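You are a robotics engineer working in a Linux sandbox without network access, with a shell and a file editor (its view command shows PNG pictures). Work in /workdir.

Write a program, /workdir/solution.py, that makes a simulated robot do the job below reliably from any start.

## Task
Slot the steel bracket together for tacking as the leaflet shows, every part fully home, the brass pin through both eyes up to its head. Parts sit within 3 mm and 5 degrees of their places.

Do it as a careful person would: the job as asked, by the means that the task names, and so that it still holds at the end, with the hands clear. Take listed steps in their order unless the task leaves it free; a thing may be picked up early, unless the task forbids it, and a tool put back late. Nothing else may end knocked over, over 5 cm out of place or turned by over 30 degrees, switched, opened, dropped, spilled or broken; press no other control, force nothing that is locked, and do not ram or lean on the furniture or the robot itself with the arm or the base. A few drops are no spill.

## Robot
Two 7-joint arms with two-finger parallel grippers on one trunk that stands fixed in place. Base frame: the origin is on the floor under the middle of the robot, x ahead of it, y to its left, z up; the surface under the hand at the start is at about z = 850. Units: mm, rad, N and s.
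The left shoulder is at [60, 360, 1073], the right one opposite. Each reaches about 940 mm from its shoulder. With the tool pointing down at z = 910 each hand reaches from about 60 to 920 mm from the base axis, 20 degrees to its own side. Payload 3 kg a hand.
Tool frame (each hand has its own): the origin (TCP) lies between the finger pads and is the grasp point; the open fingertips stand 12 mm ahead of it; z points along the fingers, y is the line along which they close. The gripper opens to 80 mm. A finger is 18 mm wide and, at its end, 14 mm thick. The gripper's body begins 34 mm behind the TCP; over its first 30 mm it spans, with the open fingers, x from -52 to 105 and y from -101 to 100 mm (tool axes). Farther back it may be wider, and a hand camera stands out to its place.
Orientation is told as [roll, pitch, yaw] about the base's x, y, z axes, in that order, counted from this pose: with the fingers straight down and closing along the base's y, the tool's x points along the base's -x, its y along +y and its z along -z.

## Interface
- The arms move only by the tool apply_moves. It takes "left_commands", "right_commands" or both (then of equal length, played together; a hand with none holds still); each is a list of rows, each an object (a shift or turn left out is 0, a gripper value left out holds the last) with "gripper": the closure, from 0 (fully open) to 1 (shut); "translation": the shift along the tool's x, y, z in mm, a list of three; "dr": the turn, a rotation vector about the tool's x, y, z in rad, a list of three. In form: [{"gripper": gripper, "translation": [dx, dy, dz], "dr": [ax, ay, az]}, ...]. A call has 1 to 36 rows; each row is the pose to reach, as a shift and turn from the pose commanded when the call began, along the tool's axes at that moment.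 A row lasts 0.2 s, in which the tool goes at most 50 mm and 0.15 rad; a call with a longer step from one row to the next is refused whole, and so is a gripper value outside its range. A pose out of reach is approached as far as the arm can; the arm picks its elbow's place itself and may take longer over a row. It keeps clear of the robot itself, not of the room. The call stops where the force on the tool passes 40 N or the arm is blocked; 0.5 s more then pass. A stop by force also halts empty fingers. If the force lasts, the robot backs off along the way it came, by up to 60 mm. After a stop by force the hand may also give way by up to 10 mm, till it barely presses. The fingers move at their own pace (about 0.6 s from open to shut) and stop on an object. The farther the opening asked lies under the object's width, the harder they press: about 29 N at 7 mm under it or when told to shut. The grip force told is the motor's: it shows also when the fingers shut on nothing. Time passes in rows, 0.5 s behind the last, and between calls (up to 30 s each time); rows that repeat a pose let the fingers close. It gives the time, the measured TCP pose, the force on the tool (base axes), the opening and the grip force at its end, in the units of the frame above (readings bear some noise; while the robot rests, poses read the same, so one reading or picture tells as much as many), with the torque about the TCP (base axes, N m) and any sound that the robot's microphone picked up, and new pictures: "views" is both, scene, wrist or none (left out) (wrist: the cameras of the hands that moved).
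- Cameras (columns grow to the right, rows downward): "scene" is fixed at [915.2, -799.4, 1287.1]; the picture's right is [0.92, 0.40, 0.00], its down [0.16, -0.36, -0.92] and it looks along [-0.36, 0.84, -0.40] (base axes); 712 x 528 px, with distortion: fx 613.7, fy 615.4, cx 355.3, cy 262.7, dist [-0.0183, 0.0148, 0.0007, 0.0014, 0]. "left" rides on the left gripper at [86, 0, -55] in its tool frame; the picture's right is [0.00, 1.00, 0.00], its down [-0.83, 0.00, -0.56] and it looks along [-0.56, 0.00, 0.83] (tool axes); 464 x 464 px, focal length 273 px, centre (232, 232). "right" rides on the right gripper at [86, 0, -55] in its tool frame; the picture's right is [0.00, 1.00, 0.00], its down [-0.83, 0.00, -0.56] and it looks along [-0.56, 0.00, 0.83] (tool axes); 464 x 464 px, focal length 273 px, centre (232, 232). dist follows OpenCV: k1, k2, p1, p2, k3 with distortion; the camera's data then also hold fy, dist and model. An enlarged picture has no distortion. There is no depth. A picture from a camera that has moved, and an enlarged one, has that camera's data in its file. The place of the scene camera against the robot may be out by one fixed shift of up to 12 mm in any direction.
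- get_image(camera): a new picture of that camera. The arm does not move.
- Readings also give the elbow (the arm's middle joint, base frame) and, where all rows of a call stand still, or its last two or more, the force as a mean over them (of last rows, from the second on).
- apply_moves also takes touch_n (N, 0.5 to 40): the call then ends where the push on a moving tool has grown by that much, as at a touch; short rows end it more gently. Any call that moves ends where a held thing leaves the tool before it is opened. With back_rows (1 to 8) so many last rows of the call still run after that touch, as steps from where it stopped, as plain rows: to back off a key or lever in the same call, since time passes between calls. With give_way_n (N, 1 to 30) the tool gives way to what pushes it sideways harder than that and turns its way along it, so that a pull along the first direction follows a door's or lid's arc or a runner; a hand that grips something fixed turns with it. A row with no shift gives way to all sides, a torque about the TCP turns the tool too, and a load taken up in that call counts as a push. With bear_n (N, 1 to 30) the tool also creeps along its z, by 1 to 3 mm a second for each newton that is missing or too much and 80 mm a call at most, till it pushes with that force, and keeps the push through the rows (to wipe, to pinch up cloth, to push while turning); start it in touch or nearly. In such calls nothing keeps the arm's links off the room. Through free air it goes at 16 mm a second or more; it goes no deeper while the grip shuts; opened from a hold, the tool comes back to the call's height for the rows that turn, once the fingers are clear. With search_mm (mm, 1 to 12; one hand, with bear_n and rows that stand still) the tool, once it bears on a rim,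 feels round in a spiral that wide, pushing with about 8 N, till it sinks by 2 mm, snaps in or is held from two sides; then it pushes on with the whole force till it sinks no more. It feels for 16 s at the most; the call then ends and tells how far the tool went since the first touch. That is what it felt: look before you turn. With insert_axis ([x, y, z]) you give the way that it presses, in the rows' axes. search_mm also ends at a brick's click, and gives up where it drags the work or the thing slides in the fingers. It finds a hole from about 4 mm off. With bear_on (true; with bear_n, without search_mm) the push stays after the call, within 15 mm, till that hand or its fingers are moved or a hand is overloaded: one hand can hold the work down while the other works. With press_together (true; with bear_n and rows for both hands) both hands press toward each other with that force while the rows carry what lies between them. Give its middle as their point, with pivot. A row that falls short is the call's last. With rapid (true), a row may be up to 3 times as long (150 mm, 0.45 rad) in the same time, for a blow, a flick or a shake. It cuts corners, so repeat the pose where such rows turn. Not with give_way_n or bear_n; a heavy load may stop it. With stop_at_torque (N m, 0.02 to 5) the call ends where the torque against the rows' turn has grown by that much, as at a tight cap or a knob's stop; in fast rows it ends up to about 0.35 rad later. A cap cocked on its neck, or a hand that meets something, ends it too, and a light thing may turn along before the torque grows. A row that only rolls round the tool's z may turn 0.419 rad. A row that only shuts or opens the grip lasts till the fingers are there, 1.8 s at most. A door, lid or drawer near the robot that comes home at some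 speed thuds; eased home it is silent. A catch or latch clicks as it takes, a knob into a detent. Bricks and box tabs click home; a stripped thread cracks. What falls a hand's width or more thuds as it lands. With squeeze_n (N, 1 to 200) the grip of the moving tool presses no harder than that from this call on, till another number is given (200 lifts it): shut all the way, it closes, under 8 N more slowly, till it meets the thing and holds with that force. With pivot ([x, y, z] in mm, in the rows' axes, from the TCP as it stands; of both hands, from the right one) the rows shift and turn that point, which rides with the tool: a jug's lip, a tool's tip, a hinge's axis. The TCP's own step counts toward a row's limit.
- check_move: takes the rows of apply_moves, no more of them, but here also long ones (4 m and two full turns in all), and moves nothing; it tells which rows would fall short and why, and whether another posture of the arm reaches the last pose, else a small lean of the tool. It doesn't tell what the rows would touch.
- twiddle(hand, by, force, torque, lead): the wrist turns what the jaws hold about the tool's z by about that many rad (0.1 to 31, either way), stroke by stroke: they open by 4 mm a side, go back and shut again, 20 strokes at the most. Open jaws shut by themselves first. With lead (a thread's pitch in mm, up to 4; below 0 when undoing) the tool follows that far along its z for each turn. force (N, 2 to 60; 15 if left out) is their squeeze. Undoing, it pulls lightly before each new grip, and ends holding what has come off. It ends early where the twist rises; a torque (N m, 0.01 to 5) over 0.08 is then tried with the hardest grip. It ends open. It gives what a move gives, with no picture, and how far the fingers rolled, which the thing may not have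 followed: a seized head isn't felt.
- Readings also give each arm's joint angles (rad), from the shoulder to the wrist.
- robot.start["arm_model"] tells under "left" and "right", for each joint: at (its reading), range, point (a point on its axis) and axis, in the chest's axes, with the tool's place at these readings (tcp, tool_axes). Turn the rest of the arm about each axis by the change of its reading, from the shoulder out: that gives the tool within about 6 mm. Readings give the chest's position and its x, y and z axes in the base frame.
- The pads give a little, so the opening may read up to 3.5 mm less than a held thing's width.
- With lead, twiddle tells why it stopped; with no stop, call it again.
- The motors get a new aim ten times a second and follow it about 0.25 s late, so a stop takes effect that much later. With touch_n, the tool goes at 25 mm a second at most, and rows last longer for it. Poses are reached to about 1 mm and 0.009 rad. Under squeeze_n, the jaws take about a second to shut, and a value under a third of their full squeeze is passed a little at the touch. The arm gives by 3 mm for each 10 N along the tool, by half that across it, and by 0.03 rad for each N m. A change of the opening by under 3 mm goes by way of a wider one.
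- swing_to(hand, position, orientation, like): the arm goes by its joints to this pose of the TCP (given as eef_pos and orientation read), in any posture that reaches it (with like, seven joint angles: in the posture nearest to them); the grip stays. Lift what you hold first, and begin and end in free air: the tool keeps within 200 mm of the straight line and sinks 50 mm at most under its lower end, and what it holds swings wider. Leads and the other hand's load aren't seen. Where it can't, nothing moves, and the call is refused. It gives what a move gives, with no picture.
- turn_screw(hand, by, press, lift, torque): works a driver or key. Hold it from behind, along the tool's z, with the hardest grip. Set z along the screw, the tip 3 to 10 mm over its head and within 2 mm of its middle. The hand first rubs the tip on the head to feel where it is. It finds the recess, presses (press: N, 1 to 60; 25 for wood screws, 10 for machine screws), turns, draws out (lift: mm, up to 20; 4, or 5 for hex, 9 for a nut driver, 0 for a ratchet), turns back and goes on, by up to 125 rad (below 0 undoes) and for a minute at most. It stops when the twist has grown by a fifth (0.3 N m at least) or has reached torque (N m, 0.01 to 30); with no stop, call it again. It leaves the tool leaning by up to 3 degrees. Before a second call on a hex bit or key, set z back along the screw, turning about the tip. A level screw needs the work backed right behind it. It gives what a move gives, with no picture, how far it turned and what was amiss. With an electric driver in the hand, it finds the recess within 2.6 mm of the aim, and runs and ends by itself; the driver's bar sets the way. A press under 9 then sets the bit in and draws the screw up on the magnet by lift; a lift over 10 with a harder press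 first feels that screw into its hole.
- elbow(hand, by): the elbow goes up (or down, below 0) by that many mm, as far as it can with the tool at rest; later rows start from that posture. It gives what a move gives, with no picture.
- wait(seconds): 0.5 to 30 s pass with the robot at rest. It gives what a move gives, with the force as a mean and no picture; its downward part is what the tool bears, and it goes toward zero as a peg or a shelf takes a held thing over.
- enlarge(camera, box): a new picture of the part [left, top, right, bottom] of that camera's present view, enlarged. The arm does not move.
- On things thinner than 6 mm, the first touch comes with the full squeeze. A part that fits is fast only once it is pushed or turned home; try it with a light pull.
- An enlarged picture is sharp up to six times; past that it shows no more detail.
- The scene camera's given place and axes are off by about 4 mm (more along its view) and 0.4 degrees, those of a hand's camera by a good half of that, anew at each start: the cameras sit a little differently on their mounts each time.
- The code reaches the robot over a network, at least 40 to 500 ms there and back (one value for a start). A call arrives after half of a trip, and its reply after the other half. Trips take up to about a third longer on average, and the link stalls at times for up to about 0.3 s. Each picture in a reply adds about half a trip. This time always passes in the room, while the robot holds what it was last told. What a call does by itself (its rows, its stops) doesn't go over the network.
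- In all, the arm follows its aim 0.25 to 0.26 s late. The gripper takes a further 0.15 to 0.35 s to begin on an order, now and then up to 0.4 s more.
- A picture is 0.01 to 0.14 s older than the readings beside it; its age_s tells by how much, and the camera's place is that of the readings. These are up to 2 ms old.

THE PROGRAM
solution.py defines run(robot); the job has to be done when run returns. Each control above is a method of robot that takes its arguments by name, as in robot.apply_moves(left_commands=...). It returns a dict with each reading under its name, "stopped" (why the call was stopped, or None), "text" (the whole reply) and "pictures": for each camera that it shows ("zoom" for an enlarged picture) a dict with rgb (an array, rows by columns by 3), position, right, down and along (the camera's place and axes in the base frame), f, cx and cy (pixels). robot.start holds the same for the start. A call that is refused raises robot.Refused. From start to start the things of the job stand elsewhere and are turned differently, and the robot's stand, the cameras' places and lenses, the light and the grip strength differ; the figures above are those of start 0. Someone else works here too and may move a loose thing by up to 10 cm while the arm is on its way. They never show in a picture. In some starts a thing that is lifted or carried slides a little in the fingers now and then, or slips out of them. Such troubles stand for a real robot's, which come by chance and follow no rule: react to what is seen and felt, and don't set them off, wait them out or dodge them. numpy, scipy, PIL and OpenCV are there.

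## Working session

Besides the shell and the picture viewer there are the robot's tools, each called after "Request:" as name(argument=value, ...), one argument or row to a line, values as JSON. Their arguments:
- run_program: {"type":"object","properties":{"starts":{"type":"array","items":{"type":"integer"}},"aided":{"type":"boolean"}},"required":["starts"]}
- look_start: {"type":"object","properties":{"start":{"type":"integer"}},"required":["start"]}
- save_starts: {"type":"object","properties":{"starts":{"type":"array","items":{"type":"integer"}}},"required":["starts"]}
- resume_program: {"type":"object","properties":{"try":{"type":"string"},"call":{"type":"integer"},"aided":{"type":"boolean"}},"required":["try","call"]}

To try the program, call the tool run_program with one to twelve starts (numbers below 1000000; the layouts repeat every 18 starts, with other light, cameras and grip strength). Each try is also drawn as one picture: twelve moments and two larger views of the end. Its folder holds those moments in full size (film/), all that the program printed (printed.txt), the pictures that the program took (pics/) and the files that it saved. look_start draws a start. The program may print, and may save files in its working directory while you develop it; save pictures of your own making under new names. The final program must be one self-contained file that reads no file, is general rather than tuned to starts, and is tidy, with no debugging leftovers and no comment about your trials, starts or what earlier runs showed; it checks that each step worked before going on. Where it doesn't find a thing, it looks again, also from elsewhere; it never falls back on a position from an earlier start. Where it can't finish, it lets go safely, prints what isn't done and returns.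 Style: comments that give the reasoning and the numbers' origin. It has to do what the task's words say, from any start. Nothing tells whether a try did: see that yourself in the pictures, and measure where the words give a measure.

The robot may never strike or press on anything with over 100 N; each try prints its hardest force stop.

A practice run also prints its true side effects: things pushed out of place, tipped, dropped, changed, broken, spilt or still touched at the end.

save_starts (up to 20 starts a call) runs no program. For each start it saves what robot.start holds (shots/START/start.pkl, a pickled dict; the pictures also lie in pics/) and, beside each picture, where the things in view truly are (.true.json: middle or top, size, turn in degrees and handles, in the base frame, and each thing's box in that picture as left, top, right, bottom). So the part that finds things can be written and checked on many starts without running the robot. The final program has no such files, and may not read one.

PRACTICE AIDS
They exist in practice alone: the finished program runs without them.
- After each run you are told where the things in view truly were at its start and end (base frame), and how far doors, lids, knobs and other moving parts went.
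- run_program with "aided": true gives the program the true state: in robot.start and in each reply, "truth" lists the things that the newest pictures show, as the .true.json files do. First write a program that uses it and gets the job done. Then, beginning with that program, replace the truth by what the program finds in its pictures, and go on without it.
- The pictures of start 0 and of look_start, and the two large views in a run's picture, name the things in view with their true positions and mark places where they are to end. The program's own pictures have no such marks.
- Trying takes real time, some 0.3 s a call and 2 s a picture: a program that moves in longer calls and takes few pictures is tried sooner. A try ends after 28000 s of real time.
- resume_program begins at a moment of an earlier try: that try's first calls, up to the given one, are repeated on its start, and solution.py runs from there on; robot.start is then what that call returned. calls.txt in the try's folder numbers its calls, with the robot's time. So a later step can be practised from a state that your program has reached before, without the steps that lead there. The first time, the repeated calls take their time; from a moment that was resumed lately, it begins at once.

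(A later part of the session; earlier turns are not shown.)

```bash
cd /workdir; cat dev/p6_plan.py dev/p7_bench.py
```

```text
# ---------------------------------------------------------------------------
# Planning: which arm takes a part, and how.
# ---------------------------------------------------------------------------
ROOMY = 20.0        # more room than this is not measured


@functools.lru_cache(maxsize=None)
def hand_points(gap):
    return np.vstack([prism.edges[:, :3] for prism in fingers(gap) + HAND])


class Room:
    """Tells how near the hand and the wrist come to these things and to the table."""

    def __init__(self, things):
        self.things = [(thing, thing.points) for thing in things]

    def __call__(self, arm, T, gap):
        gap = round(gap)
        wrist, forearm = arm.posture(T)[:2]
        hand = apply(T, hand_points(gap))
        # The wrist and the forearm are taken as balls of 62 mm radius.
        balls = np.vstack([wrist - np.outer([0, 60, 120, 180], forearm), apply(T, [0, 0, -207])])
        points, radii = np.vstack([hand, balls]), np.r_[np.zeros(len(hand)), np.full(len(balls), 62)]
        low, high = (points - radii[:, None]).min(0) - ROOMY, (points + radii[:, None]).max(0) + ROOMY
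        room = min(ROOMY, low[2] + ROOMY - TABLE_Z)
        for thing, corners in self.things:
            if (corners.max(0) < low).any() or (corners.min(0) > high).any():
                continue
            near = (points[:, 2] - radii < corners[:, 2].max() + room)
            if near.any():
                for prism in thing.shape:
                    room = min(room, (prism.distance(thing.T, points[near], room + radii[near])
                                      - radii[near]).min())
            for prism in fingers(gap) + HAND:
                room = min(room, prism.distance(T, corners, room).min())
        return room


# A hold: where the TCP lies in the part's frame, the tool's yaw there, the width between
# the pads, and a cost that ranks the holds of one kind.
Hold = collections.namedtuple("Hold", "point yaw width cost")
HOLDS = {
    # The pads end 12 mm under the TCP and are flat up to 7 mm above it.
    "web": [Hold((0, 0, 39), 0, SHEET, 0)],
    "rib": [Hold((0, 0, 38), 0, SHEET, 0)],
    # No finger fits between a gusset and the webs, so it is held beyond their ends.
    "gusset": [Hold((7, 0, 23), yaw, SHEET, 0) for yaw in (0, PI)],
    "lug": [Hold((0, 0, 35), 0, SHEET, 0)],
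    # Off its middle, so that the fingertips pass between two ribs.
    "deck": [Hold((x, 0, 7), 0, 56, 0) for x in (-15, 15)],
    # A leaning hand needs a higher hold; those beside the axis suit a boss on its side.
    "boss": [Hold((0, 0, 14), 0, 24, 0), Hold((0, 0, 17.5), 0, 24, 3)]
    + [Hold((x, 0, 10.5), 0, 24, 6) for x in (-4.5, 4.5)],
    # By the head, best with the point toward the camera.
    "pin": [Hold((-12.5, 0, 2), PI, 20, 0), Hold((-12.5, 0, 2), 0, 20, 12)],
}
PIN_BY_ITS_ENDS = [Hold((11.5, 0, 4.5), yaw, 67, 0) for yaw in (-PI / 2, PI / 2)]
Plan = collections.namedtuple("Plan", "cost arm turned grip width goal")


def opening(width):
    """The gap for going down round a part: 8 mm to spare on each side."""
    return min(width + 16, FULL_GAP)


def lean_of(T):
    return np.arccos(np.clip(-T[2, 2], -1, 1))


def plan_transfer(arms, thing, goals, obstacles, holds=None):
    """The easiest way to bring the thing to one of the goals (poses), or None."""
    room, known = Room(obstacles), {}

    def strain(arm, T, gap):
        """The cost of going straight down to this tool pose; infinite if it cannot be done."""
        key = (arm.side, gap, (np.round(T, 2) + 0.0).tobytes())
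        if key not in known:
            stretch, twist = np.min([arm.posture(raised(T, h))[2:] for h in (0, 80)], axis=0)
            spare = room(arm, T, gap) if min(stretch, twist) >= 0 else 0
            if spare > 1:
                spare = min(spare, *(room(arm, raised(T, h), gap) for h in (15, 35, 60)))
            known[key] = np.inf if spare <= 1 else (
                12 * max(0, 1 / spare - 1 / 7) + 0.1 * max(0, 20 - stretch) + 6 * max(0, 0.3 - twist))
        return known[key]

    takes = []
    for hold, symmetry in itertools.product(holds or HOLDS[thing.kind], SYMMETRIES[thing.kind]):
        turned = thing.T @ symmetry
        for pitch in np.radians(np.arange(-140, 141, 5)):
            tool = flat(*hold.point, hold.yaw) @ turn(y=pitch) @ DOWN
            T = turned @ tool
            # Beyond 0.9 rad the hand's back would be on the table; the jaws stay level.
            if lean_of(T) < 0.9 and abs(T[2, 1]) < 0.13:
                takes.append((hold.cost + 15 * lean_of(T), turned, tool, hold.width))
    best = Plan(np.inf, *[None] * 5)
    for base, turned, tool, width in sorted(takes, key=lambda take: take[0]):
        if base >= best.cost:
            break
        for arm in arms:
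            take = turned @ tool
            cost = base + 0.5 * (not arm.calibrated) + strain(arm, take, opening(width))
            for goal in goals if cost < best.cost else []:
                put = goal @ tool
                if lean_of(put) < 0.9:
                    total = cost + 5 * lean_of(put) + 0.5 * abs(arm.coordinates(put)[3] - arm.coordinates(take)[3])
                    if total < best.cost:
                        total += strain(arm, put, width + 10)
                    if total < best.cost:
                        best = Plan(total, arm, turned, inv(tool), width, goal)
    return best if best.arm else None


# ---------------------------------------------------------------------------
# The plate is often too far off for upright hands. It is too wide to grip, so a
# fingertip hooks into one of its holes and tows it.
# ---------------------------------------------------------------------------
EASY_REACH = 750.0      # from the shoulder; an upright hand gets to 765 at carrying height
LEG = 110.0             # the fingertip creeps out of the hole over about twice this way
PLATE_RIM = np.vstack([a + np.outer(np.arange(8) / 8, b - a) for a, b in zip(
    rectangle(200, 130), np.roll(rectangle(200, 130), -1, 0))])


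def towed(T, hole, route, step=12.0):
    """The plate's poses while this hole (plate frame) is drawn through the route's points.

    It trails like a cart on a shaft; 105 mm is the shaft's length as measured.
    """
    here, yaw, poses = apply(T, [*hole, 0])[:2], heading(T), []
    for there in route:
        way = np.asarray(there)[:2] - here
        count = int(norm(way) / step) + 1
        for _ in range(count):
            here = here + way / count
            off = np.arctan2(way[1], way[0]) - yaw - np.arctan2(hole[1], hole[0])
            yaw += np.sin(off) * norm(way) / count / 105
            poses.append((*here, yaw))
    poses = np.array(poses)
    cos, sin = np.cos(poses[:, 2]), np.sin(poses[:, 2])
    poses[:, :2] -= np.c_[cos * hole[0] - sin * hole[1], sin * hole[0] + cos * hole[1]]
    return poses


def outside(poses, point, half=(100, 65)):
    """How far the point lies outside a rectangle at each of these (x, y, yaw)."""
    d, cos, sin = np.asarray(point)[:2] - poses[:, :2], np.cos(poses[:, 2]), np.sin(poses[:, 2])
    beyond = np.abs(np.c_[cos * d[:, 0] + sin * d[:, 1], cos * d[:, 1] - sin * d[:, 0]]) - half
    return norm(np.maximum(beyond, 0), axis=1) + np.minimum(beyond.max(1), 0)


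def hook_pose(point, bearing, flip, roll):
    """The tool pose with one open finger's lowest edge at the point, 30 degrees aslant.

    The roll lifts the other finger 7 mm clear. The edge sinks deepest (4 mm) when
    it is 4 mm short of the hole's middle.
    """
    R = tool_down(0, 0, 0, bearing + flip, 0.52 * level(bearing)) @ turn(x=roll)
    corners = apply(R, [[x, y, TIP] for x in (-9, 9) for y in (-47.25, 47.25)])
    return shift(*(point - 4 * level(bearing) - corners[corners[:, 2].argmin()])) @ R


# ---------------------------------------------------------------------------
# What is known of the bench, and moving and looking about it.
# ---------------------------------------------------------------------------
def in_plane(T, normal, slide, spin):
    """Spans for a body at T that can slide and spin in the plane with this normal."""
    along = np.abs(normal @ T[:3, :3]) > 0.8
    return np.r_[~along * slide, along * spin]


class Lost(Trouble):
    """A thing is not where it was last seen."""

    def __init__(self, thing):
        super().__init__(f"the {thing.kind} is not where it was")
        self.thing = thing


class Bench:
    def __init__(self, robot):
        self.arms = [Arm(robot, "right"), Arm(robot, "left")]
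        self.rack = self.plate = None
        self.fixed, self.parts = [], []     # rack, leaflet and so on; the kit without the plate
        self.views = []

    def things(self, *but):
        return [t for t in self.fixed + [self.plate] + self.parts if t and t not in but]

    def bodies(self, *but):
        return [t.body for t in self.things(*but) if t.kind != "fixtures"]

    # -- moving --------------------------------------------------------------
    def overhead(self, arm, T):
        """T, raised till the hand and its load are 20 mm above everything in the kit."""
        top = max([t.points[:, 2].max() for t in self.parts if t is not arm.part] + [TABLE_Z + 40])
        points = hand_points(FULL_GAP)
        if arm.part:
            points = np.vstack([points, apply(arm.grip, arm.part.edges)])
        return raised(T, max(0.0, top + 20 - apply(T, points)[:, 2].min()))

    def travel(self, arm, T, **options):
        """Goes up, across and down to T, round the leaflet if need be."""
        for other in self.arms:
            if other is not arm:
                self.stand_by(other)
        start, end = self.overhead(arm, arm.aim), self.overhead(arm, T)

        def nearer(pose):
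            return shift(*-130 * level(arm.bearing(pose[:3, 3])), ) @ raised(pose, 30)
        routes = [[], [nearer(start)], [nearer(end)], [nearer(start), nearer(end)]]
        room = Room(self.things(arm.part))
        best = (-np.inf, [])
        for route in routes:
            poses = arm.path([start] + route + [end], 60)
            poses = [arm.drawn_in(p) for p in poses if p[2, 3] > min(start[2, 3], end[2, 3]) - 1]
            best = max(best, (min(room(arm, p, arm.gap) for p in poses), route), key=lambda r: r[0])
            if best[0] > 12:
                break
        route = [start] * bool(start[2, 3] > arm.aim[2, 3] + 1) + best[1] + [end] * bool(end[2, 3] > T[2, 3] + 1)
        self.expect(arm, arm.move(*route, T, **options))

    def expect(self, arm, stopped):
        if stopped:
            raise Trouble(f"the {arm.side} arm did not get there ({stopped})")

    def stand_by(self, arm):
        """Takes the arm up and to its own side, out of the other's way."""
        rest = tool_down(380, 1.3 * arm.shoulder[1], TABLE_Z + 300, 0)
        if norm(arm.pose[:3, 3] - rest[:3, 3]) > 30:
            above = arm.drawn_in(raised(arm.aim, max(0.0, TABLE_Z + 210 - arm.aim[2, 3])))
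            self.expect(arm, arm.move(self.overhead(arm, arm.aim), above, rest))

    # -- looking -------------------------------------------------------------
    def viewpoint(self, arm, point, twist, distance, leans=(0, 0.15, 0.3, 0.45, 0.6), lowest=0.0):
        """A free pose that faces the point, the hand turned by twist from the arm's line."""
        bearing, room = arm.bearing(point), Room(self.things(arm.part))
        for further, lean in itertools.product((0, 50, 100, 150), leans):
            T = arm.facing(point, distance + further, bearing + twist, lean * level(bearing))
            if (T[2, 3] >= lowest and np.allclose(self.overhead(arm, T), T) and arm.reaches(T)
                    and room(arm, T, FULL_GAP) >= ROOMY):
                return T
        return None

    def look(self, arm, T, points=None):
        self.travel(arm, T, rest=3, gap=None if arm.part else FULL_GAP)
        return arm.picture(points)

    def calibrate(self, arm):
        """Finds the camera's true seat by looking at the plate with the hand turned all round."""
        if arm.calibrated:
            return
        pictures, sign = [], np.sign(arm.mid_twist)
        for twist, distance in ((-1.4, 230), (0, 400), (0, 220), (1.5, 230), (3.0, 230)):
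            T = self.viewpoint(arm, self.plate.place, sign * twist, distance)
            if T is not None:
                pictures.append(self.look(arm, T, self.plate.points))
        solved = solve_mount(pictures, self.plate.T, self.bodies(self.plate))
        note("mount", arm.side, len(pictures), solved and to_twist(solved[0]))
        if solved is None:
            raise Lost(self.plate)
        arm.mount[:], arm.calibrated = solved[0], True
        self.place_plate(solved[1])

    def place_plate(self, T):
        """What is seated goes with the plate."""
        for part in self.parts:
            if part.seat is not None:
                part.T = T @ inv(self.plate.T) @ part.T
        self.plate.T = T

    def sight(self, pictures, thing, slide=7.0, spin=0.08):
        """Measures a resting thing anew, near where it was. Returns how far its height seems out."""
        round_ = thing.kind == "boss" and abs(thing.T[2, 2]) > 0.8
        spans = in_plane(thing.T, UP, slide, 0 if round_ else spin)
        level_ = thing.kind in ("plate", "rack")
        slack = np.r_[[1.0] * 3, [1e-4 if level_ else 0.02] * 3]
        others = self.bodies(thing)
        T, quality = fit(pictures, thing.shape, thing.T, others, spans, slack)
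        note("sight", thing.kind, to_twist(inv(thing.T) @ T), quality)
        if quality < FOUND:
            raise Lost(thing)
        if thing is self.plate:
            self.place_plate(raised(T, TABLE_Z + SLAB - T[2, 3]))
        else:
            thing.T = T
        return T

    def sight_load(self, arm, pictures):
        """Measures how the part lies in the fingers: it may have slid between the pads."""
        part, T = arm.part, arm.pose @ arm.grip
        others, across = self.bodies(part), arm.pose[:3, 1]
        slack = (0.5, 0.5, 0.5, 0.004, 0.004, 0.004)
        near = fit(pictures, part.shape, T, others, in_plane(T, across, 2.5, 0.03), slack)
        far = fit(pictures, part.shape, T, others, in_plane(T, across, 12, 0.35), slack)
        found, quality = far if far[1] > near[1] + 0.02 else near
        note("load", part.kind, to_twist(inv(T) @ found), near[1], far[1])
        if quality < FOUND:
            raise Trouble(f"the {part.kind} cannot be made out in the fingers")
        part.T, arm.grip = found, inv(arm.pose) @ found
```

```bash
cd /workdir; cat dev/p8_job.py dev/aid.py dev/rec.py dev/mk.sh
```

```text
# ---------------------------------------------------------------------------
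# The job.
# ---------------------------------------------------------------------------
# Where a part waits for its last measurement, in its seat's frame: about 8 mm short of the
# first touch. A gusset's back meets the outer rib, so it comes down 4 mm farther out.
WAITING = {"web": (0, 0, 16), "rib": (0, 0, 58), "gusset": (4, 0, 18), "boss": (0, 0, 16),
           "deck": (0, 0, 17), "lug": (0, 0, 16), "pin": (-55, 0, 0)}


class Job(Bench):
    def loose(self, kind=None):
        return [p for p in self.parts if p.seat is None and kind in (None, p.kind)]

    def seated(self, kind=None):
        return [p for p in self.parts if p.seat is not None and kind in (None, p.kind)]

    def free_seats(self, kind):
        return [seat for seat in SEATS[kind] if not any(p.seat is seat for p in self.seated(kind))]

    # -- taking and leaving --------------------------------------------------
    def pick(self, thing, plan):
        arm = plan.arm
        thing.T = plan.turned
        self.travel(arm, self.overhead(arm, thing.T @ inv(plan.grip)), gap=opening(plan.width), rest=3)
        self.sight([arm.picture(widened(thing.points, 12))], thing)
        take = thing.T @ inv(plan.grip)
        self.expect(arm, arm.move(self.overhead(arm, take), take, step=8, touch_n=6, rest=1))
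        arm.set_gap(0)
        note("gripped", thing.kind, arm.gap, to_twist(inv(take) @ arm.pose), arm.force)
        # The pads give, so the gap may read up to 3.5 mm under the part's width.
        if not -4 < arm.gap - plan.width < 2.5:
            arm.set_gap(opening(plan.width))
            raise Lost(thing)
        arm.part, arm.width = thing, plan.width
        # The jaws square the part up to themselves.
        seen = inv(arm.pose) @ thing.T
        arm.grip = shift(seen[0, 3] - plan.grip[0, 3], 0, seen[2, 3] - plan.grip[2, 3]) @ plan.grip
        self.expect(arm, arm.move(self.overhead(arm, arm.aim), step=15))

    def expect(self, arm, stopped):
        if arm.part and arm.gap < arm.width - 4.5:
            part, arm.part = arm.part, None
            note("DROPPED", part.kind, arm.pose[:3, 3], stopped)
            raise Lost(part)
        super().expect(arm, stopped)

    def release(self, arm):
        arm.part = None
        arm.set_gap(min(arm.width + 10, FULL_GAP))
        self.expect(arm, arm.move(raised(arm.aim, 25), self.overhead(arm, raised(arm.aim, 50)), step=15, rest=3))

    def set_down(self, arm, goal, resting):
        """Lowers the load to the goal till it touches; it will then lie as `resting`."""
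        part = arm.part
        self.travel(arm, raised(goal, 15) @ inv(arm.grip), rest=3)
        self.sight_load(arm, [arm.picture(widened(part.points, 15))])
        put = goal @ inv(arm.grip)
        arm.move(raised(put, 8), raised(put, -7), step=2.5, touch_n=3)
        self.expect(arm, None)
        note("set down", part.kind, to_twist(inv(put) @ arm.pose))
        self.release(arm)
        part.T = resting
        self.sight([arm.picture(widened(part.points, 15))], part, 10, 0.15)

    # -- putting in ----------------------------------------------------------
    def home(self, kind, seat, pictures):
        """The seat's pose as these pictures show it. Lugs and pin follow the deck, which has play."""
        T = self.sight(pictures, self.plate)
        if kind in ("lug", "pin"):
            deck = self.seated("deck")[0]
            T = self.sight(pictures, deck, 2.5, 0.02)
            T = flat(*T[:3, 3], heading(self.plate.T) + wrap(heading(T) - heading(self.plate.T), PI)) @ inv(deck.seat)
        return T @ seat

    def measure(self, arm, seat):
        """The seat and the load in pictures from one pose, so that the camera's errors cancel."""
        pictures = [arm.picture(), arm.picture(widened(arm.part.points, 10))]
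        self.sight_load(arm, pictures[1:])
        return self.home(arm.part.kind, seat, pictures[:1])

    def insert(self, arm, seat):
        """Brings the load home in the seat (a pose in the plate's frame) and lets go."""
        part = arm.part
        waiting = shift(*WAITING[part.kind])
        self.travel(arm, self.overhead(arm, self.plate.T @ seat @ waiting @ inv(arm.grip)), rest=3)
        home = self.measure(arm, seat)
        T = home @ waiting @ inv(arm.grip)
        self.expect(arm, arm.move(self.overhead(arm, T), T, step=8, touch_n=6, rest=3))
        home = self.measure(arm, seat)
        if part.kind == "pin":
            self.slide_pin(arm, home)
        else:
            self.lower(arm, home)
        home = self.measure(arm, seat)
        error = to_twist(inv(home) @ part.T)
        note("held at", error, arm.force)
        if norm(error[:3]) > 2.5:
            raise Trouble(f"the {part.kind} did not go home")
        self.release(arm)
        part.T = home
        pictures = [arm.picture()]
        home = self.home(part.kind, seat, pictures)
        self.sight(pictures, part, 2.5, 0.03)
        note("seated", part.kind, to_twist(inv(home) @ part.T))

    def lower(self, arm, home):
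        def tool(x, z):
            return home @ shift(x, 0, z) @ inv(arm.grip)
        out, _, height = WAITING[arm.part.kind]
        stopped = arm.move(tool(out, height - 4), tool(out / 10, height - 6), tool(0, -9), step=2.5, touch_n=7)
        self.expect(arm, None)
        left = arm.part.T[2, 3] - home[2, 3]
        note("touch", left, to_twist(inv(home) @ arm.part.T), arm.force, bool(stopped))
        if left > 1.5:
            arm.play([arm.aim] * 2, bear_n=14, search_mm=3, insert_axis=(-arm.aim[2, :3]).tolist())
            self.expect(arm, None)
            note("search", to_twist(inv(home) @ arm.part.T), arm.force, arm.reply["stopped"], arm.reply["text"][:400])

    def slide_pin(self, arm, home):
        def tool(x):
            return home @ shift(x) @ inv(arm.grip)
        stopped = arm.move(tool(-50), tool(0), step=2.5, touch_n=8, rest=2)
        self.expect(arm, None)
        note("pin", to_twist(inv(home) @ arm.part.T), arm.force, bool(stopped))

    # -- making room ---------------------------------------------------------
    def workable(self, T, margin=0.0):
        """Whether, with the plate at T, some upright hand gets each loose part and its seat."""
        for part in self.loose():
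            seats = apply(T, [seat[:3, 3] for seat in SEATS[part.kind]])
            if part.kind == "boss":     # it can be held aslant
                fine = all(min(arm.distance(seat) for arm in self.arms) < EASY_REACH - margin for seat in seats)
            elif part.kind == "pin":    # it is laid down on the way, so it can change hands
                fine = any(arm.distance(seats).max() < EASY_REACH - 50 - margin for arm in self.arms)
            else:
                limit = max(EASY_REACH, min(arm.distance(part.place) for arm in self.arms) + 1)
                fine = any(arm.distance(part.place) < limit and arm.distance(seats).max() < EASY_REACH - margin
                           for arm in self.arms)
            if not fine:
                return False
        return True

    def elbow_room(self, poses):
        """For plate poses (x, y, yaw): the least room to rack, leaflet, fixtures and table's edge."""
        back = inv(self.rack.T)
        cos, sin = np.cos(poses[:, 2:]), np.sin(poses[:, 2:])
        x = poses[:, :1] + cos * PLATE_RIM[:, 0] - sin * PLATE_RIM[:, 1]
        y = poses[:, 1:2] + sin * PLATE_RIM[:, 0] + cos * PLATE_RIM[:, 1]
        x, y = (back[k, 0] * x + back[k, 1] * y + back[k, 3] for k in (0, 1))
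        to_rack = np.hypot(np.maximum(np.abs(x) - 120, 0), np.maximum(np.abs(y) - 170, 0))
        return np.min([to_rack, x - TABLE[0], TABLE[1] - x, y - TABLE[2], TABLE[3] - y], axis=(0, 2))

    def plan_tow(self):
        """The hole to hook, the route for it and the plate's poses on the way; None if it may stay."""
        now = np.array([[*self.plate.place[:2], heading(self.plate.T)]])
        if self.workable(self.plate.T) and self.elbow_room(now)[0] > 10:
            return None
        best = (np.inf, None)
        for hole in (HOLE, -HOLE):
            start = apply(self.plate.T, [*hole, 0])
            if min(arm.distance(start) for arm in self.arms) > 865:
                continue
            for x, y in itertools.product(range(-80, 300, 30), range(-400, -160, 30)):
                goal = apply(self.rack.T, [x, y, 0])
                for corner in ([], [[200, y]], [[250, y]]):
                    route = [apply(self.rack.T, [*c, 0]) for c in corner] + [goal]
                    legs = norm(np.diff([start] + route, axis=0)[:, :2], axis=1)
                    cost = legs.sum() + 25 * len(corner) + min(arm.distance(start) for arm in self.arms)
                    if cost >= best[0] or legs.min() < 25:
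                        continue
                    poses = towed(self.plate.T, hole, route)
                    room = self.elbow_room(poses)
                    if room.min() < min(20, self.elbow_room(now)[0] - 2) or room[-1] < 30:
                        continue
                    if self.workable(flat(*poses[-1, :2], 0, poses[-1, 2]), 15):
                        cost += sum(120 for boss in self.loose("boss") if outside(poses, boss.place).min() < 30)
                        best = min(best, (cost, (hole, route, poses)), key=lambda b: b[0])
        return best[1]

    def tow(self, hole, route):
        """Draws the plate one leg along the route."""
        start = apply(self.plate.T, [*hole, 0])
        way = (route[0] - start) * [1, 1, 0]
        way /= np.ceil(norm(way) / LEG)
        against, room = np.arctan2(-way[1], -way[0]), Room(self.things(self.plate))
        options = []
        for arm, off, flip, roll in itertools.product(self.arms, np.arange(-6, 7) * 0.2, (PI, 0), (-0.085, 0.085)):
            T = hook_pose(start, against + off, flip, roll)
            poses = [raised(T, 60)] + [shift(*(s * way)) @ T for s in (0, 0.33, 0.67, 1)]
            if arm.reaches(*poses):
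                spare = min(room(arm, p, FULL_GAP) for p in poses)
                # The fingertip itself is 8 mm above the table.
                cost = abs(off) + 0.4 * (flip == 0) + 0.3 * (not arm.calibrated) + max(0, 6 - spare)
                options.append((cost, arm, (against + off, flip, roll), spare))
        if not options or min(options, key=lambda o: o[0])[3] < 1:
            raise Trouble("no hand can hook the plate")
        _, arm, hook, spare = min(options, key=lambda o: o[0])
        self.calibrate(arm)
        note("hook", arm.side, wrap(hook[0] - against), hook[1:], spare, way)
        self.travel(arm, self.overhead(arm, hook_pose(start, *hook)), gap=FULL_GAP, rest=3)
        self.sight([arm.picture()], self.plate)
        T = hook_pose(apply(self.plate.T, [*hole, 0]), *hook)
        self.expect(arm, arm.move(self.overhead(arm, T), raised(T, 4), step=8, touch_n=6))
        # The arm gives about 1 mm for 1.3 N there, so 12 mm press the edge in with some 12 N.
        self.expect(arm, arm.move(raised(T, -12), step=4, rest=1, pressing=True))
        note("hooked", T[2, 3] - arm.pose[2, 3], arm.force)
        end = towed(self.plate.T, hole, [start + way])[-1]
        stopped = arm.move(shift(*way) @ arm.aim, step=10, pressing=True)
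        note("towed", T[2, 3] - arm.pose[2, 3], arm.force, stopped)
        self.place_plate(flat(*end[:2], TABLE_Z + SLAB, end[2]))
        self.expect(arm, arm.move(raised(arm.aim, 30), self.overhead(arm, raised(arm.aim, 80)), step=20, rest=3))
        self.sight([arm.picture()], self.plate, 20, 0.2)

    def park(self, boss, keep_off):
        """Stands the boss upright on a free spot of the table, clear of these plate poses."""
        spots = []
        for x, y in itertools.product(np.arange(TABLE[0] + 30, TABLE[1] - 30, 20), np.arange(TABLE[2] + 30, TABLE[3] - 30, 20)):
            spot = apply(self.rack.T, [x, y, 0]) * [1, 1, 0] + (TABLE_Z + TAB) * UP
            if (max(abs(x) - 120, abs(y) - 170) > 35 and outside(keep_off, spot).min() > 50
                    and all(norm(b.place - spot) > 70 for b in self.loose("boss") if b is not boss)):
                reach = min(max(arm.distance(spot), arm.distance(keep_off[-1, :2]) + 40) for arm in self.arms)
                spots.append((norm(spot - boss.place) + 3 * max(0, reach - EASY_REACH), spot))
        spots = [spot for _, spot in sorted(spots, key=lambda s: s[0])]
        for spot in itertools.islice(filter(self.bare, spots), 25):
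            # A boss that lay on its side is let go a tenth of a radian aslant, and rights itself.
            goals = [shift(*spot) @ symmetry @ turn(y=tilt) for symmetry in SYMMETRIES["boss"]
                     for tilt in ([0] if boss.T[2, 2] > 0.8 else [-0.1, 0.1])]
            plan = plan_transfer(self.arms, boss, goals, self.things(boss))
            if plan:
                note("park", plan.arm.side, plan.cost, spot, lean_of(plan.turned @ inv(plan.grip)))
                self.pick(boss, plan)
                return self.set_down(plan.arm, plan.goal, shift(*spot))
        raise Trouble("there is no way to move a boss aside")

    def make_room(self):
        """Gets the plate within reach, and the bosses off it and out of its way."""
        for _ in range(14):
            tow = self.plan_tow()
            poses = np.array([[*self.plate.place[:2], heading(self.plate.T)]])
            if tow:
                poses = np.vstack([poses, tow[2]])
            # A boss is 12 mm in radius; the fingers that take it need some 15 more.
            bosses = [b for b in self.loose("boss") if outside(poses, b.place).min() < (25 if tow else 16)]
            if bosses:
                self.park(min(bosses, key=lambda b: min(arm.distance(b.place) for arm in self.arms)), poses)
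            elif tow:
                self.tow(*tow[:2])
            else:
                return
        raise Trouble("the plate could not be brought within reach")

    def relay_pin(self, pin, goals):
        """The leaflet leaves no room to take the pin by its head, so it first goes onto empty rails."""
        best = None
        for (kind, slot), half in itertools.product(RACKED[:5], HALF_TURNS):
            # On the rails' edges the head's axis lies 22 mm above the board, the point 5 mm lower.
            goal = self.rack.T @ shift(*slot[:2, 3], 22) @ half @ shift(-11.5)
            resting = Thing("pin", goal @ shift(z=-0.3) @ turn(y=0.11))
            onward = plan_transfer(self.arms, resting, goals, self.things(pin))
            first = onward and plan_transfer(self.arms, pin, [goal], self.things(pin), PIN_BY_ITS_ENDS)
            if first and (best is None or first.cost + onward.cost < best[0]):
                best = (first.cost + onward.cost, first, resting.T)
        if best is None:
            raise Trouble("no hand gets at the pin")
        _, plan, resting = best
        self.pick(pin, plan)
        self.set_down(plan.arm, plan.goal, resting)

    # -- one step of the leaflet ---------------------------------------------
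    def install(self, kind):
        self.make_room()
        seats = [(seat, seat @ symmetry) for seat in self.free_seats(kind) for symmetry in SYMMETRIES[kind]]
        goals = [self.plate.T @ turned for _, turned in seats]
        plans = [(plan_transfer(self.arms, part, goals, self.things(part)), part) for part in self.loose(kind)]
        plans = [p for p in plans if p[0]]
        if not plans:
            part = self.loose(kind)[0]
            if kind == "pin":
                return self.relay_pin(part, goals)
            if kind == "boss":
                return self.park(part, np.array([[*self.plate.place[:2], heading(self.plate.T)]]))
            raise Trouble(f"no hand can bring a {kind} to its seat")
        plan, part = min(plans, key=lambda p: p[0].cost)
        seat, turned = next(s for s, goal in zip(seats, goals) if goal is plan.goal)
        note("PLAN", kind, plan.arm.side, plan.cost, lean_of(plan.goal @ inv(plan.grip)))
        self.calibrate(plan.arm)
        self.pick(part, plan)
        self.insert(plan.arm, turned)
        part.seat = seat

    def assemble(self):
        self.survey()
        for kind, count in COUNT.items():
            while len(self.seated(kind)) < count:
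                self.install(kind)


# ---- development only
def _fmt(v):
    if isinstance(v,np.ndarray): return np.array2string(v,precision=3 if len(v)==6 else 1,suppress_small=True,max_line_width=200,formatter={'float_kind':lambda x:('%.3f'%x if abs(x)<.4 else '%.1f'%x)})
    if isinstance(v,(float,np.floating)): return '%.2f'%v
    return str(v)
NOTES=[]
def note(*a):
    NOTES.append(f'[{len(LOG)}] '+' '.join(map(_fmt,a)))
def truths(robot):
    out={}
    for c in ('scene',):
        tr=robot.get_image(camera=c)['truth']; tr=tr['things'] if isinstance(tr,dict) else tr
        for t in tr: out[t['name'],tuple(t['centre'])]=t
    return list(out.values())
def survey_aided(self):
    robot=self.arms[0].robot; R,L=self.arms
    TAG[0]='survey'
    for arm,spots in ((L,[(520,100),(750,100)]),(R,[(560,0),(620,-300),(800,-150)])):
        for x,y in spots:
            T=self.viewpoint(arm,np.array([x,y,TABLE_Z]),0,420,(-.3,-.15,0,.1),TABLE_Z+290)
            self.views.append(self.look(arm,T))
    TAG[0]=''
    self.stand_by(R)
    tr=truths(robot); get=lambda n:[t for t in tr if n in t['name']]
    yaw=np.radians(get('web')[0]['yaw']); pin=get('pin')[0]
    T=flat(*pin['centre'][:2],862,yaw)@shift(-71.5,-147)
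    self.rack=Thing('rack',T); self.fixed=[self.rack,Thing('leaflet',T@shift(190,195,-12)),Thing('fixtures',T)]
    t=get('foot')[0]; self.plate=Thing('plate',flat(*t['centre'][:2],858,np.radians(t['yaw'])))
    self.parts=[Thing(k,T@t) for k,t in RACKED]
    for t in get('boss'):
        if t['tilt']>45: self.parts.append(Thing('boss',flat(*t['centre'][:2],862,np.radians(t['yaw']))@turn(y=-PI/2)@shift(z=-3.5)))
        else: self.parts.append(Thing('boss',shift(*t['centre'])@shift(z=-3.5)))
    self.calibrate(R)
Job.survey=survey_aided
Job.bare=lambda self,spot:True
def run(robot):
    import traceback
    job=Job(robot)
    try: job.assemble()
    except Exception as e:
        note('FAILED',traceback.format_exc()[-700:])
    open('notes.txt','w').write('\n'.join(NOTES)+'\n'); save_log()
    print('\n'.join(NOTES[-6:]))
# ---- development only: records every picture
import pickle as _pk, zlib as _z
LOG=[]; TAG=['']
_old_picture=Arm.picture
def _picture(self,points=None):
    p=_old_picture(self,points)
    g=p.given
    LOG.append(dict(rgb=p.rgb,position=g[:3,3],right=g[:3,0],down=g[:3,1],along=g[:3,2],f=p.f,cx=p.centre[0],cy=p.centre[1],T=p.tool,gap=self.gap,cam=self.side,tag=TAG[0],mount=self.mount.copy(),lens=self.lens))
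    return p
Arm.picture=_picture
def save_log(): _pk.dump(LOG,open('log.pkl','wb'))
cd /workdir/dev; cat p[0-9]_*.py rec.py "$@" > ../solution.py; python3 -m py_compile ../solution.py
```

```bash
cd /workdir; sh dev/mk.sh aid.py; wc -l solution.py; ls runs
```

```text
1367 solution.py
002_start3
003_start0
004_start0
005_start0
006_start4
007_start1
008_start13
009_start13
010_start13
```

Request:
run_program(
  starts=[3],
  aided=true,
)

```text
start 3: the program ran to its end; ended at 333 s after 171 calls; force stops 0; side effects: br boss1 is still touched; picture: runs/011_start3/film.png
truly, at the start (base frame, mm): slotted foot plate middle [613.0, -326.0, 854.0], turned -132.0 degrees; long web middle [391.0, -118.0, 894.0], turned -44.0 degrees; toe gusset middle [482.0, -206.0, 888.0], turned -44.0 degrees; eye lug middle [544.0, -140.0, 888.0], turned -44.0 degrees; bolt boss middle [683.0, -265.0, 869.0], turned -160.0 degrees; long web middle [423.0, -86.0, 894.0], turned -44.0 degrees; toe gusset middle [513.0, -173.0, 888.0], turned -44.0 degrees; eye lug middle [575.0, -108.0, 888.0], turned -44.0 degrees; bolt boss middle [708.0, -115.0, 861.0], turned -64.0 degrees; cross rib middle [454.0, -53.0, 887.0], turned -44.0 degrees; cross rib middle [485.0, -21.0, 887.0], turned -44.0 degrees; cross rib middle [517.0, 11.0, 887.0], turned -44.0 degrees; slotted deck middle [565.0, 61.0, 876.0], turned -44.0 degrees; brass lining pin middle [678.0, 10.0, 872.0], turned 46.0 degrees; plate rack board middle [525.0, -45.0, 862.0], turned -44.0 degrees
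truly, at the end (base frame, mm): slotted foot plate middle [608.0, -326.0, 854.0], turned -131.0 degrees; long web middle [622.0, -338.0, 883.0], turned -131.0 degrees; toe gusset middle [564.0, -376.0, 876.0], turned -131.0 degrees; eye lug middle [544.0, -141.0, 888.0], turned -44.0 degrees; bolt boss middle [721.0, -212.0, 861.0], turned -161.0 degrees; long web middle [595.0, -314.0, 883.0], turned -131.0 degrees; toe gusset middle [652.0, -275.0, 876.0], turned 49.0 degrees; eye lug middle [575.0, -108.0, 888.0], turned -44.0 degrees; bolt boss middle [628.0, -240.0, 861.0], turned -58.0 degrees; cross rib middle [579.0, -359.0, 883.0], turned -41.0 degrees; cross rib middle [637.0, -293.0, 883.0], turned -41.0 degrees; cross rib middle [608.0, -326.0, 883.0], turned -41.0 degrees; slotted deck middle [565.0, 61.0, 876.0], turned -44.0 degrees; brass lining pin middle [678.0, 10.0, 872.0], turned -120.0 degrees; plate rack board middle [524.0, -45.0, 862.0], turned -44.0 degrees; clamp pad middle [827.0, -445.0, 904.0], slid to -1.2 (shut -7.0, open 7.0)
truly, parts that move: teaching monitor turns from -8 (shut) to 3 (open) degrees: 0 at the start, 0 to 0 on the way, 0 at the end; clamp screw turns from -1440 (shut) to 1440 (open) degrees: -240 at the start, -240 to -240 on the way, -240 at the end; clamp pad slides from -7 (shut) to 7 (open) mm: -1.2 at the start, -1.2 to -1.2 on the way, -1.2 at the end; clamp arm slides from -20 (shut) to 60 (open) mm: 0.5 at the start, 0.5 to 0.5 on the way, 0.5 at the end
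[74] load boss [-1.7 -0.069 1.3 -0.001 0.014 0.000] 0.52 0.55
[74] sight plate [0.065 0.169 -0.176 0.000 -0.000 0.002] 0.81
[74] touch 5.50 [-0.339 -0.9 5.5 0.001 0.003 -0.002] [0.5 0.5 0.4] True
[74] search [1.9 -1.4 -2.2 -0.003 -0.009 0.008] [-0.230 0.4 7.4] stopped in row 2 (right hand): it sank and bears again, or is held from two sides; the commanded pose is now the measured one time_s: 332.8
left_eef_pos: [379.9, 468.7, 1150.5]
left_orientation: [0.0, 0.002, -0.002]
left_wrist_force: [-0.9, -0.7, 0.0]
left_mean force: [-0.04, -0.07, -0.12]
left_wrist_torque: [-0.01, 0.0, -0.01]
left_finger_gap: 80.0
left_grip_force: 0.1
left_joint angles: [0.124, -0.761, -0.349, 2.506, -0.244, 1.372, -0.086]
left_elbow: [-96.9, 406.8, 1355.7]
right_eef_pos: [628.0, -240.1, 874.4]
right_o
[76] load boss [-0.000 0.000 -0.000 -0.000 0.000 -0.000] 0.00 0.00
[76] FAILED k (most recent call last):
  File "solution.py", line 1363, in run
    try: job.assemble()
         ~~~~~~~~~~~~^^
  File "solution.py", line 1311, in assemble
    self.install(kind)
    ~~~~~~~~~~~~^^^^^^
  File "solution.py", line 1304, in install
    self.insert(plan.arm, turned)
    ~~~~~~~~~~~^^^^^^^^^^^^^^^^^^
  File "solution.py", line 1110, in insert
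    home = self.measure(arm, seat)
  File "solution.py", line 1094, in measure
    self.sight_load(arm, pictures[1:])
    ~~~~~~~~~~~~~~~^^^^^^^^^^^^^^^^^^^
  File "solution.py", line 1013, in sight_load
    raise Trouble(f"the {part.kind} cannot be made out in the fingers")
<run_path>.Trouble: the boss cannot be made out in the fingers
```

```bash
cd /workdir; cut -c1-220 runs/011_start3/notes.txt | grep -v '^left_\|^right_'
```

```text
[10] mount right 5 [-0.8 1.9 1.4 -0.000 0.000 -0.000]
[10] park right 0.00 [725.4 -212.3 857.5] 0.00
[11] sight boss [-0.9 0.116 -0.6 -0.000 -0.001 0.001] 0.58
[11] gripped boss 22.60 [-0.313 -0.121 -0.7 0.005 -0.001 0.003] [-0.160 -0.090 -0.100]
[12] load boss [4.9 -0.337 -2.5 -0.001 -0.043 -0.000] 0.48 0.55
[12] set down boss [0.044 -0.130 3.0 0.003 -0.003 0.000]
[13] sight boss [-5.3 0.014 -0.165 -0.000 -0.001 -0.001] 0.61
[13] PLAN web right 0.77 0.00
[14] sight web [2.0 -0.172 -0.4 -0.002 -0.000 -0.002] 0.70
[14] gripped web 5.90 [0.008 0.007 -0.4 0.006 -0.002 0.002] [0.130 0.310 0.120]
[16] load web [-1.1 -0.4 0.310 0.002 -0.001 -0.001] 0.77 0.77
[16] sight plate [-0.056 0.177 0.5 0.000 -0.000 -0.000] 0.79
[18] load web [0.015 -0.039 -0.014 0.000 0.001 0.001] 0.76 0.76
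[18] sight plate [0.037 -0.073 0.090 -0.000 0.000 -0.000] 0.79
[18] touch -0.22 [0.6 -0.7 -0.221 -0.001 -0.002 0.002] [-0.300 0.200 -3.1] True
[20] load web [-0.032 0.018 0.028 0.001 -0.001 0.001] 0.69 0.69
[20] sight plate [0.212 0.021 0.135 -0.000 0.000 0.000] 0.77
[20] held at [0.5 0.336 -0.123 -0.001 -0.002 0.003] [-0.300 0.200 -3.1]
[21] sight plate [0.391 0.091 0.239 0.000 0.000 0.000] 0.76
[21] sight web [0.393 -0.091 -0.375 -0.002 0.001 0.000] 0.64
[21] seated web [0.8 0.000 -0.5 -0.002 0.001 0.000]
[21] PLAN web right 1.53 0.00
[22] sight web [1.6 0.5 0.107 0.005 -0.002 -0.003] 0.70
[22] gripped web 5.80 [-0.227 -0.5 -0.8 0.002 -0.002 -0.002] [1.0 0.7 -0.010]
[24] load web [-1.0 -0.6 -0.300 0.003 0.005 -0.003] 0.79 0.75
[24] sight plate [-0.7 -0.328 0.5 0.000 -0.000 0.001] 0.83
[26] load web [-0.001 0.027 0.021 0.000 -0.000 0.002] 0.74 0.75
[26] sight plate [-0.179 0.024 0.128 0.000 0.000 -0.001] 0.77
[26] touch -0.00 [0.4 -1.1 -0.002 -0.004 -0.000 0.003] [0.5 -0.8 -2.6] True
[28] load web [0.156 -0.006 -0.071 0.000 -0.001 -0.001] 0.70 0.70
[28] sight plate [0.4 0.5 -0.067 0.000 0.000 -0.000] 0.69
[28] held at [0.8 0.127 -0.106 -0.004 -0.001 0.002] [0.5 -0.8 -2.6]
[29] sight plate [-0.9 -0.166 0.294 0.000 -0.000 0.001] 0.79
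[29] sight web [0.9 0.139 -0.083 -0.001 -0.002 0.003] 0.67
[29] seated web [0.049 -0.028 -0.4 -0.001 -0.002 0.002]
[29] PLAN rib right 0.34 0.00
[30] sight rib [-2.0 -0.256 0.6 0.000 0.010 -0.004] 0.78
[30] gripped rib 5.80 [0.027 0.364 -0.9 -0.002 0.006 -0.002] [0.180 0.330 0.8]
[32] load rib [1.0 -0.398 -0.4 0.004 -0.017 0.000] 0.79 0.54
[32] sight plate [0.9 0.003 0.4 0.000 0.000 -0.000] 0.71
[34] load rib [-0.002 0.023 0.149 0.001 -0.002 0.000] 0.82 0.61
[34] sight plate [-0.050 0.077 0.203 -0.000 0.000 -0.000] 0.71
[34] touch 0.13 [-0.037 0.330 0.127 0.003 -0.003 -0.003] [0.7 0.300 -0.6] True
[36] load rib [-0.8 -0.030 0.256 0.001 0.005 -0.001] 0.78 0.66
[36] sight plate [-0.046 0.091 -0.147 -0.000 0.000 -0.000] 0.75
[36] held at [-0.384 -0.077 0.365 0.005 0.002 -0.004] [0.7 0.300 -0.6]
[37] sight plate [0.252 0.099 0.6 -0.000 0.000 0.000] 0.72
[37] sight rib [0.011 -0.5 0.9 0.002 -0.000 -0.005] 0.79
[37] seated rib [-0.109 -0.248 0.159 0.002 -0.000 -0.005]
[37] PLAN rib right 0.35 0.00
[38] sight rib [-1.8 -0.211 0.6 0.002 0.007 -0.004] 0.77
[38] gripped rib 5.80 [0.5 0.289 0.041 -0.003 -0.004 -0.002] [0.6 0.5 0.090]
[40] load rib [1.1 -0.5 -0.275 0.004 -0.005 -0.000] 0.83 0.47
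[40] sight plate [-0.237 -0.5 0.250 0.000 0.000 0.000] 0.78
[42] load rib [-0.069 0.025 1.2 0.002 -0.017 -0.001] 0.81 0.58
[42] sight plate [-0.014 0.278 0.082 0.000 0.000 -0.001] 0.72
[42] touch 1.72 [-0.110 0.4 1.7 0.004 -0.006 -0.003] [-0.8 0.6 -0.4] True
[42] search [-4.0 -2.5 1.3 0.001 -0.001 0.018] [-0.340 -0.4 6.0] None time_s: 195.3
[44] load rib [-0.057 0.011 -0.8 -0.000 0.004 0.001] 0.81 0.80
[44] sight plate [3.2 -3.4 -0.010 0.000 -0.000 0.018] 0.65
[44] held at [-0.4 0.151 0.4 0.001 0.004 0.001] [-0.340 -0.4 6.0]
[45] sight plate [-0.327 -0.054 0.125 0.000 0.000 -0.001] 0.72
[45] sight rib [-0.7 0.4 1.0 0.004 0.005 -0.000] 0.79
[45] seated rib [-0.7 0.103 0.8 0.004 0.005 0.001]
[45] PLAN rib right 0.36 0.00
[46] sight rib [-2.3 -0.275 0.8 -0.003 0.014 -0.003] 0.80
[46] gripped rib 5.90 [0.075 -0.167 -1.1 -0.005 0.005 -0.003] [1.1 1.1 -0.070]
[48] load rib [1.6 -0.5 -0.7 0.003 -0.021 -0.001] 0.79 0.45
[48] sight plate [0.105 0.116 0.113 0.000 0.000 0.001] 0.76
[50] load rib [-0.018 0.022 0.064 0.000 -0.001 0.001] 0.82 0.71
[50] sight plate [-0.067 -0.199 -0.020 0.000 0.000 -0.001] 0.71
[50] touch 0.02 [0.300 0.122 0.021 -0.001 -0.003 0.005] [0.4 0.9 -0.7] True
[52] load rib [-0.039 -0.005 0.023 0.001 -0.000 -0.000] 0.84 0.80
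[52] sight plate [0.6 -0.140 0.077 0.000 0.000 0.000] 0.72
[52] held at [0.5 0.056 -0.064 0.001 -0.002 0.004] [0.4 0.9 -0.7]
[53] sight plate [-0.6 -0.018 0.100 0.000 0.000 -0.001] 0.71
[53] sight rib [-0.307 0.4 0.8 0.003 0.000 0.003] 0.80
[53] seated rib [-0.326 -0.201 0.8 0.003 0.000 0.004]
[53] PLAN gusset right 2.46 0.00
[54] sight gusset [-2.1 -0.6 -0.384 -0.001 0.001 -0.003] 0.85
[54] gripped gusset 5.50 [-0.5 -0.203 -0.293 -0.002 -0.001 0.001] [0.290 0.390 0.000]
[56] load gusset [-0.6 0.6 -1.8 -0.001 -0.030 0.001] 0.55 0.40
[56] sight plate [0.385 0.133 0.6 -0.000 0.000 0.000] 0.79
[58] load gusset [0.8 0.075 1.7 -0.001 0.027 0.000] 0.68 0.62
[58] sight plate [-0.6 0.166 0.019 0.000 0.000 0.000] 0.77
[58] touch 6.35 [-0.8 0.5 6.3 0.005 0.003 -0.001] [2.5 -0.200 -0.5] True
[58] search [-1.6 0.9 -0.253 0.005 0.003 -0.001] [0.6 0.040 6.7] stopped in row 2 (right hand): it sank and bears again, or is held from two sides; the commanded pose is now the measured one time_s: 258.4
[60] load gusset [-0.039 -0.044 -0.073 -0.001 -0.002 -0.001] 0.74 0.69
[60] sight plate [0.102 -0.005 -0.066 -0.000 0.000 -0.001] 0.74
[60] held at [-1.6 -0.089 -0.5 0.004 0.000 -0.001] [0.6 0.040 6.7]
[61] sight plate [0.195 -0.091 0.287 -0.000 0.000 0.001] 0.79
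[61] sight gusset [0.110 -0.105 0.7 0.005 -0.002 -0.002] 0.77
[61] seated gusset [-0.086 -0.076 0.335 0.005 -0.002 -0.003]
[61] PLAN gusset right 3.50 0.00
[62] sight gusset [-0.9 -0.297 0.5 0.005 -0.009 0.007] 0.77
[62] gripped gusset 5.90 [-0.107 0.281 0.6 -0.003 0.002 -0.000] [0.080 0.100 0.270]
[64] load gusset [-0.379 -0.6 -0.365 -0.000 0.009 0.000] 0.69 0.46
[64] sight plate [-0.041 -0.094 0.182 0.000 0.000 -0.000] 0.78
[66] load gusset [0.225 -0.033 0.7 -0.000 -0.029 -0.001] 0.74 0.74
[66] sight plate [0.013 -0.092 -0.014 0.000 0.000 0.001] 0.83
[66] touch 1.26 [0.318 -1.1 1.3 -0.002 -0.001 -0.001] [-0.100 -0.100 1.3] True
[68] load gusset [1.5 0.040 -0.7 -0.000 -0.000 -0.000] 0.47 0.47
[68] sight plate [-0.000 0.002 -0.045 -0.000 -0.000 0.000] 0.66
[68] held at [1.9 0.105 0.6 -0.004 0.000 -0.001] [-0.100 -0.100 1.3]
[69] sight plate [-0.012 -0.112 0.259 0.000 0.000 -0.001] 0.75
[69] sight gusset [0.5 -0.091 0.015 0.002 -0.006 -0.024] 0.52
[69] seated gusset [0.4 -0.141 -0.290 0.002 -0.006 -0.023]
[69] PLAN boss right 3.50 0.00
[70] sight boss [-0.4 1.1 -0.7 0.000 -0.006 0.001] 0.61
[70] gripped boss 22.40 [0.116 0.182 0.353 -0.002 0.003 0.003] [-0.340 -0.290 0.4]
[72] load boss [4.1 -0.140 -2.8 0.000 -0.035 -0.000] 0.48 0.51
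[72] sight plate [-0.130 -0.237 -0.039 0.000 0.000 -0.000] 0.80
[74] load boss [-1.7 -0.069 1.3 -0.001 0.014 0.000] 0.52 0.55
[74] sight plate [0.065 0.169 -0.176 0.000 -0.000 0.002] 0.81
[74] touch 5.50 [-0.339 -0.9 5.5 0.001 0.003 -0.002] [0.5 0.5 0.4] True
[74] search [1.9 -1.4 -2.2 -0.003 -0.009 0.008] [-0.230 0.4 7.4] stopped in row 2 (right hand): it sank and bears again, or is held from two sides; the commanded pose is now the measured one time_s: 332.8
[76] load boss [-0.000 0.000 -0.000 -0.000 0.000 -0.000] 0.00 0.00
[76] FAILED k (most recent call last):
  File "solution.py", line 1363, in run
    try: job.assemble()
         ~~~~~~~~~~~~^^
  File "solution.py", line 1311, in assemble
    self.install(kind)
    ~~~~~~~~~~~~^^^^^^
  File "solution.py", line 1304, in install
    self.insert(plan.arm, turned)
    ~~~~~~~~~~~^^^^^^^^^^^^^^^^^^
  File "solution.py", line 1110, in insert
    home = self.measure(arm, seat)
  File "solution.py", line 1094, in measure
    self.sight_load(arm, pictures[1:])
    ~~~~~~~~~~~~~~~^^^^^^^^^^^^^^^^^^^
  File "solution.py", line 1013, in sight_load
    raise Trouble(f"the {part.kind} cannot be made out in the fingers")
<run_path>.Trouble: the boss cannot be made out in the fingers
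```

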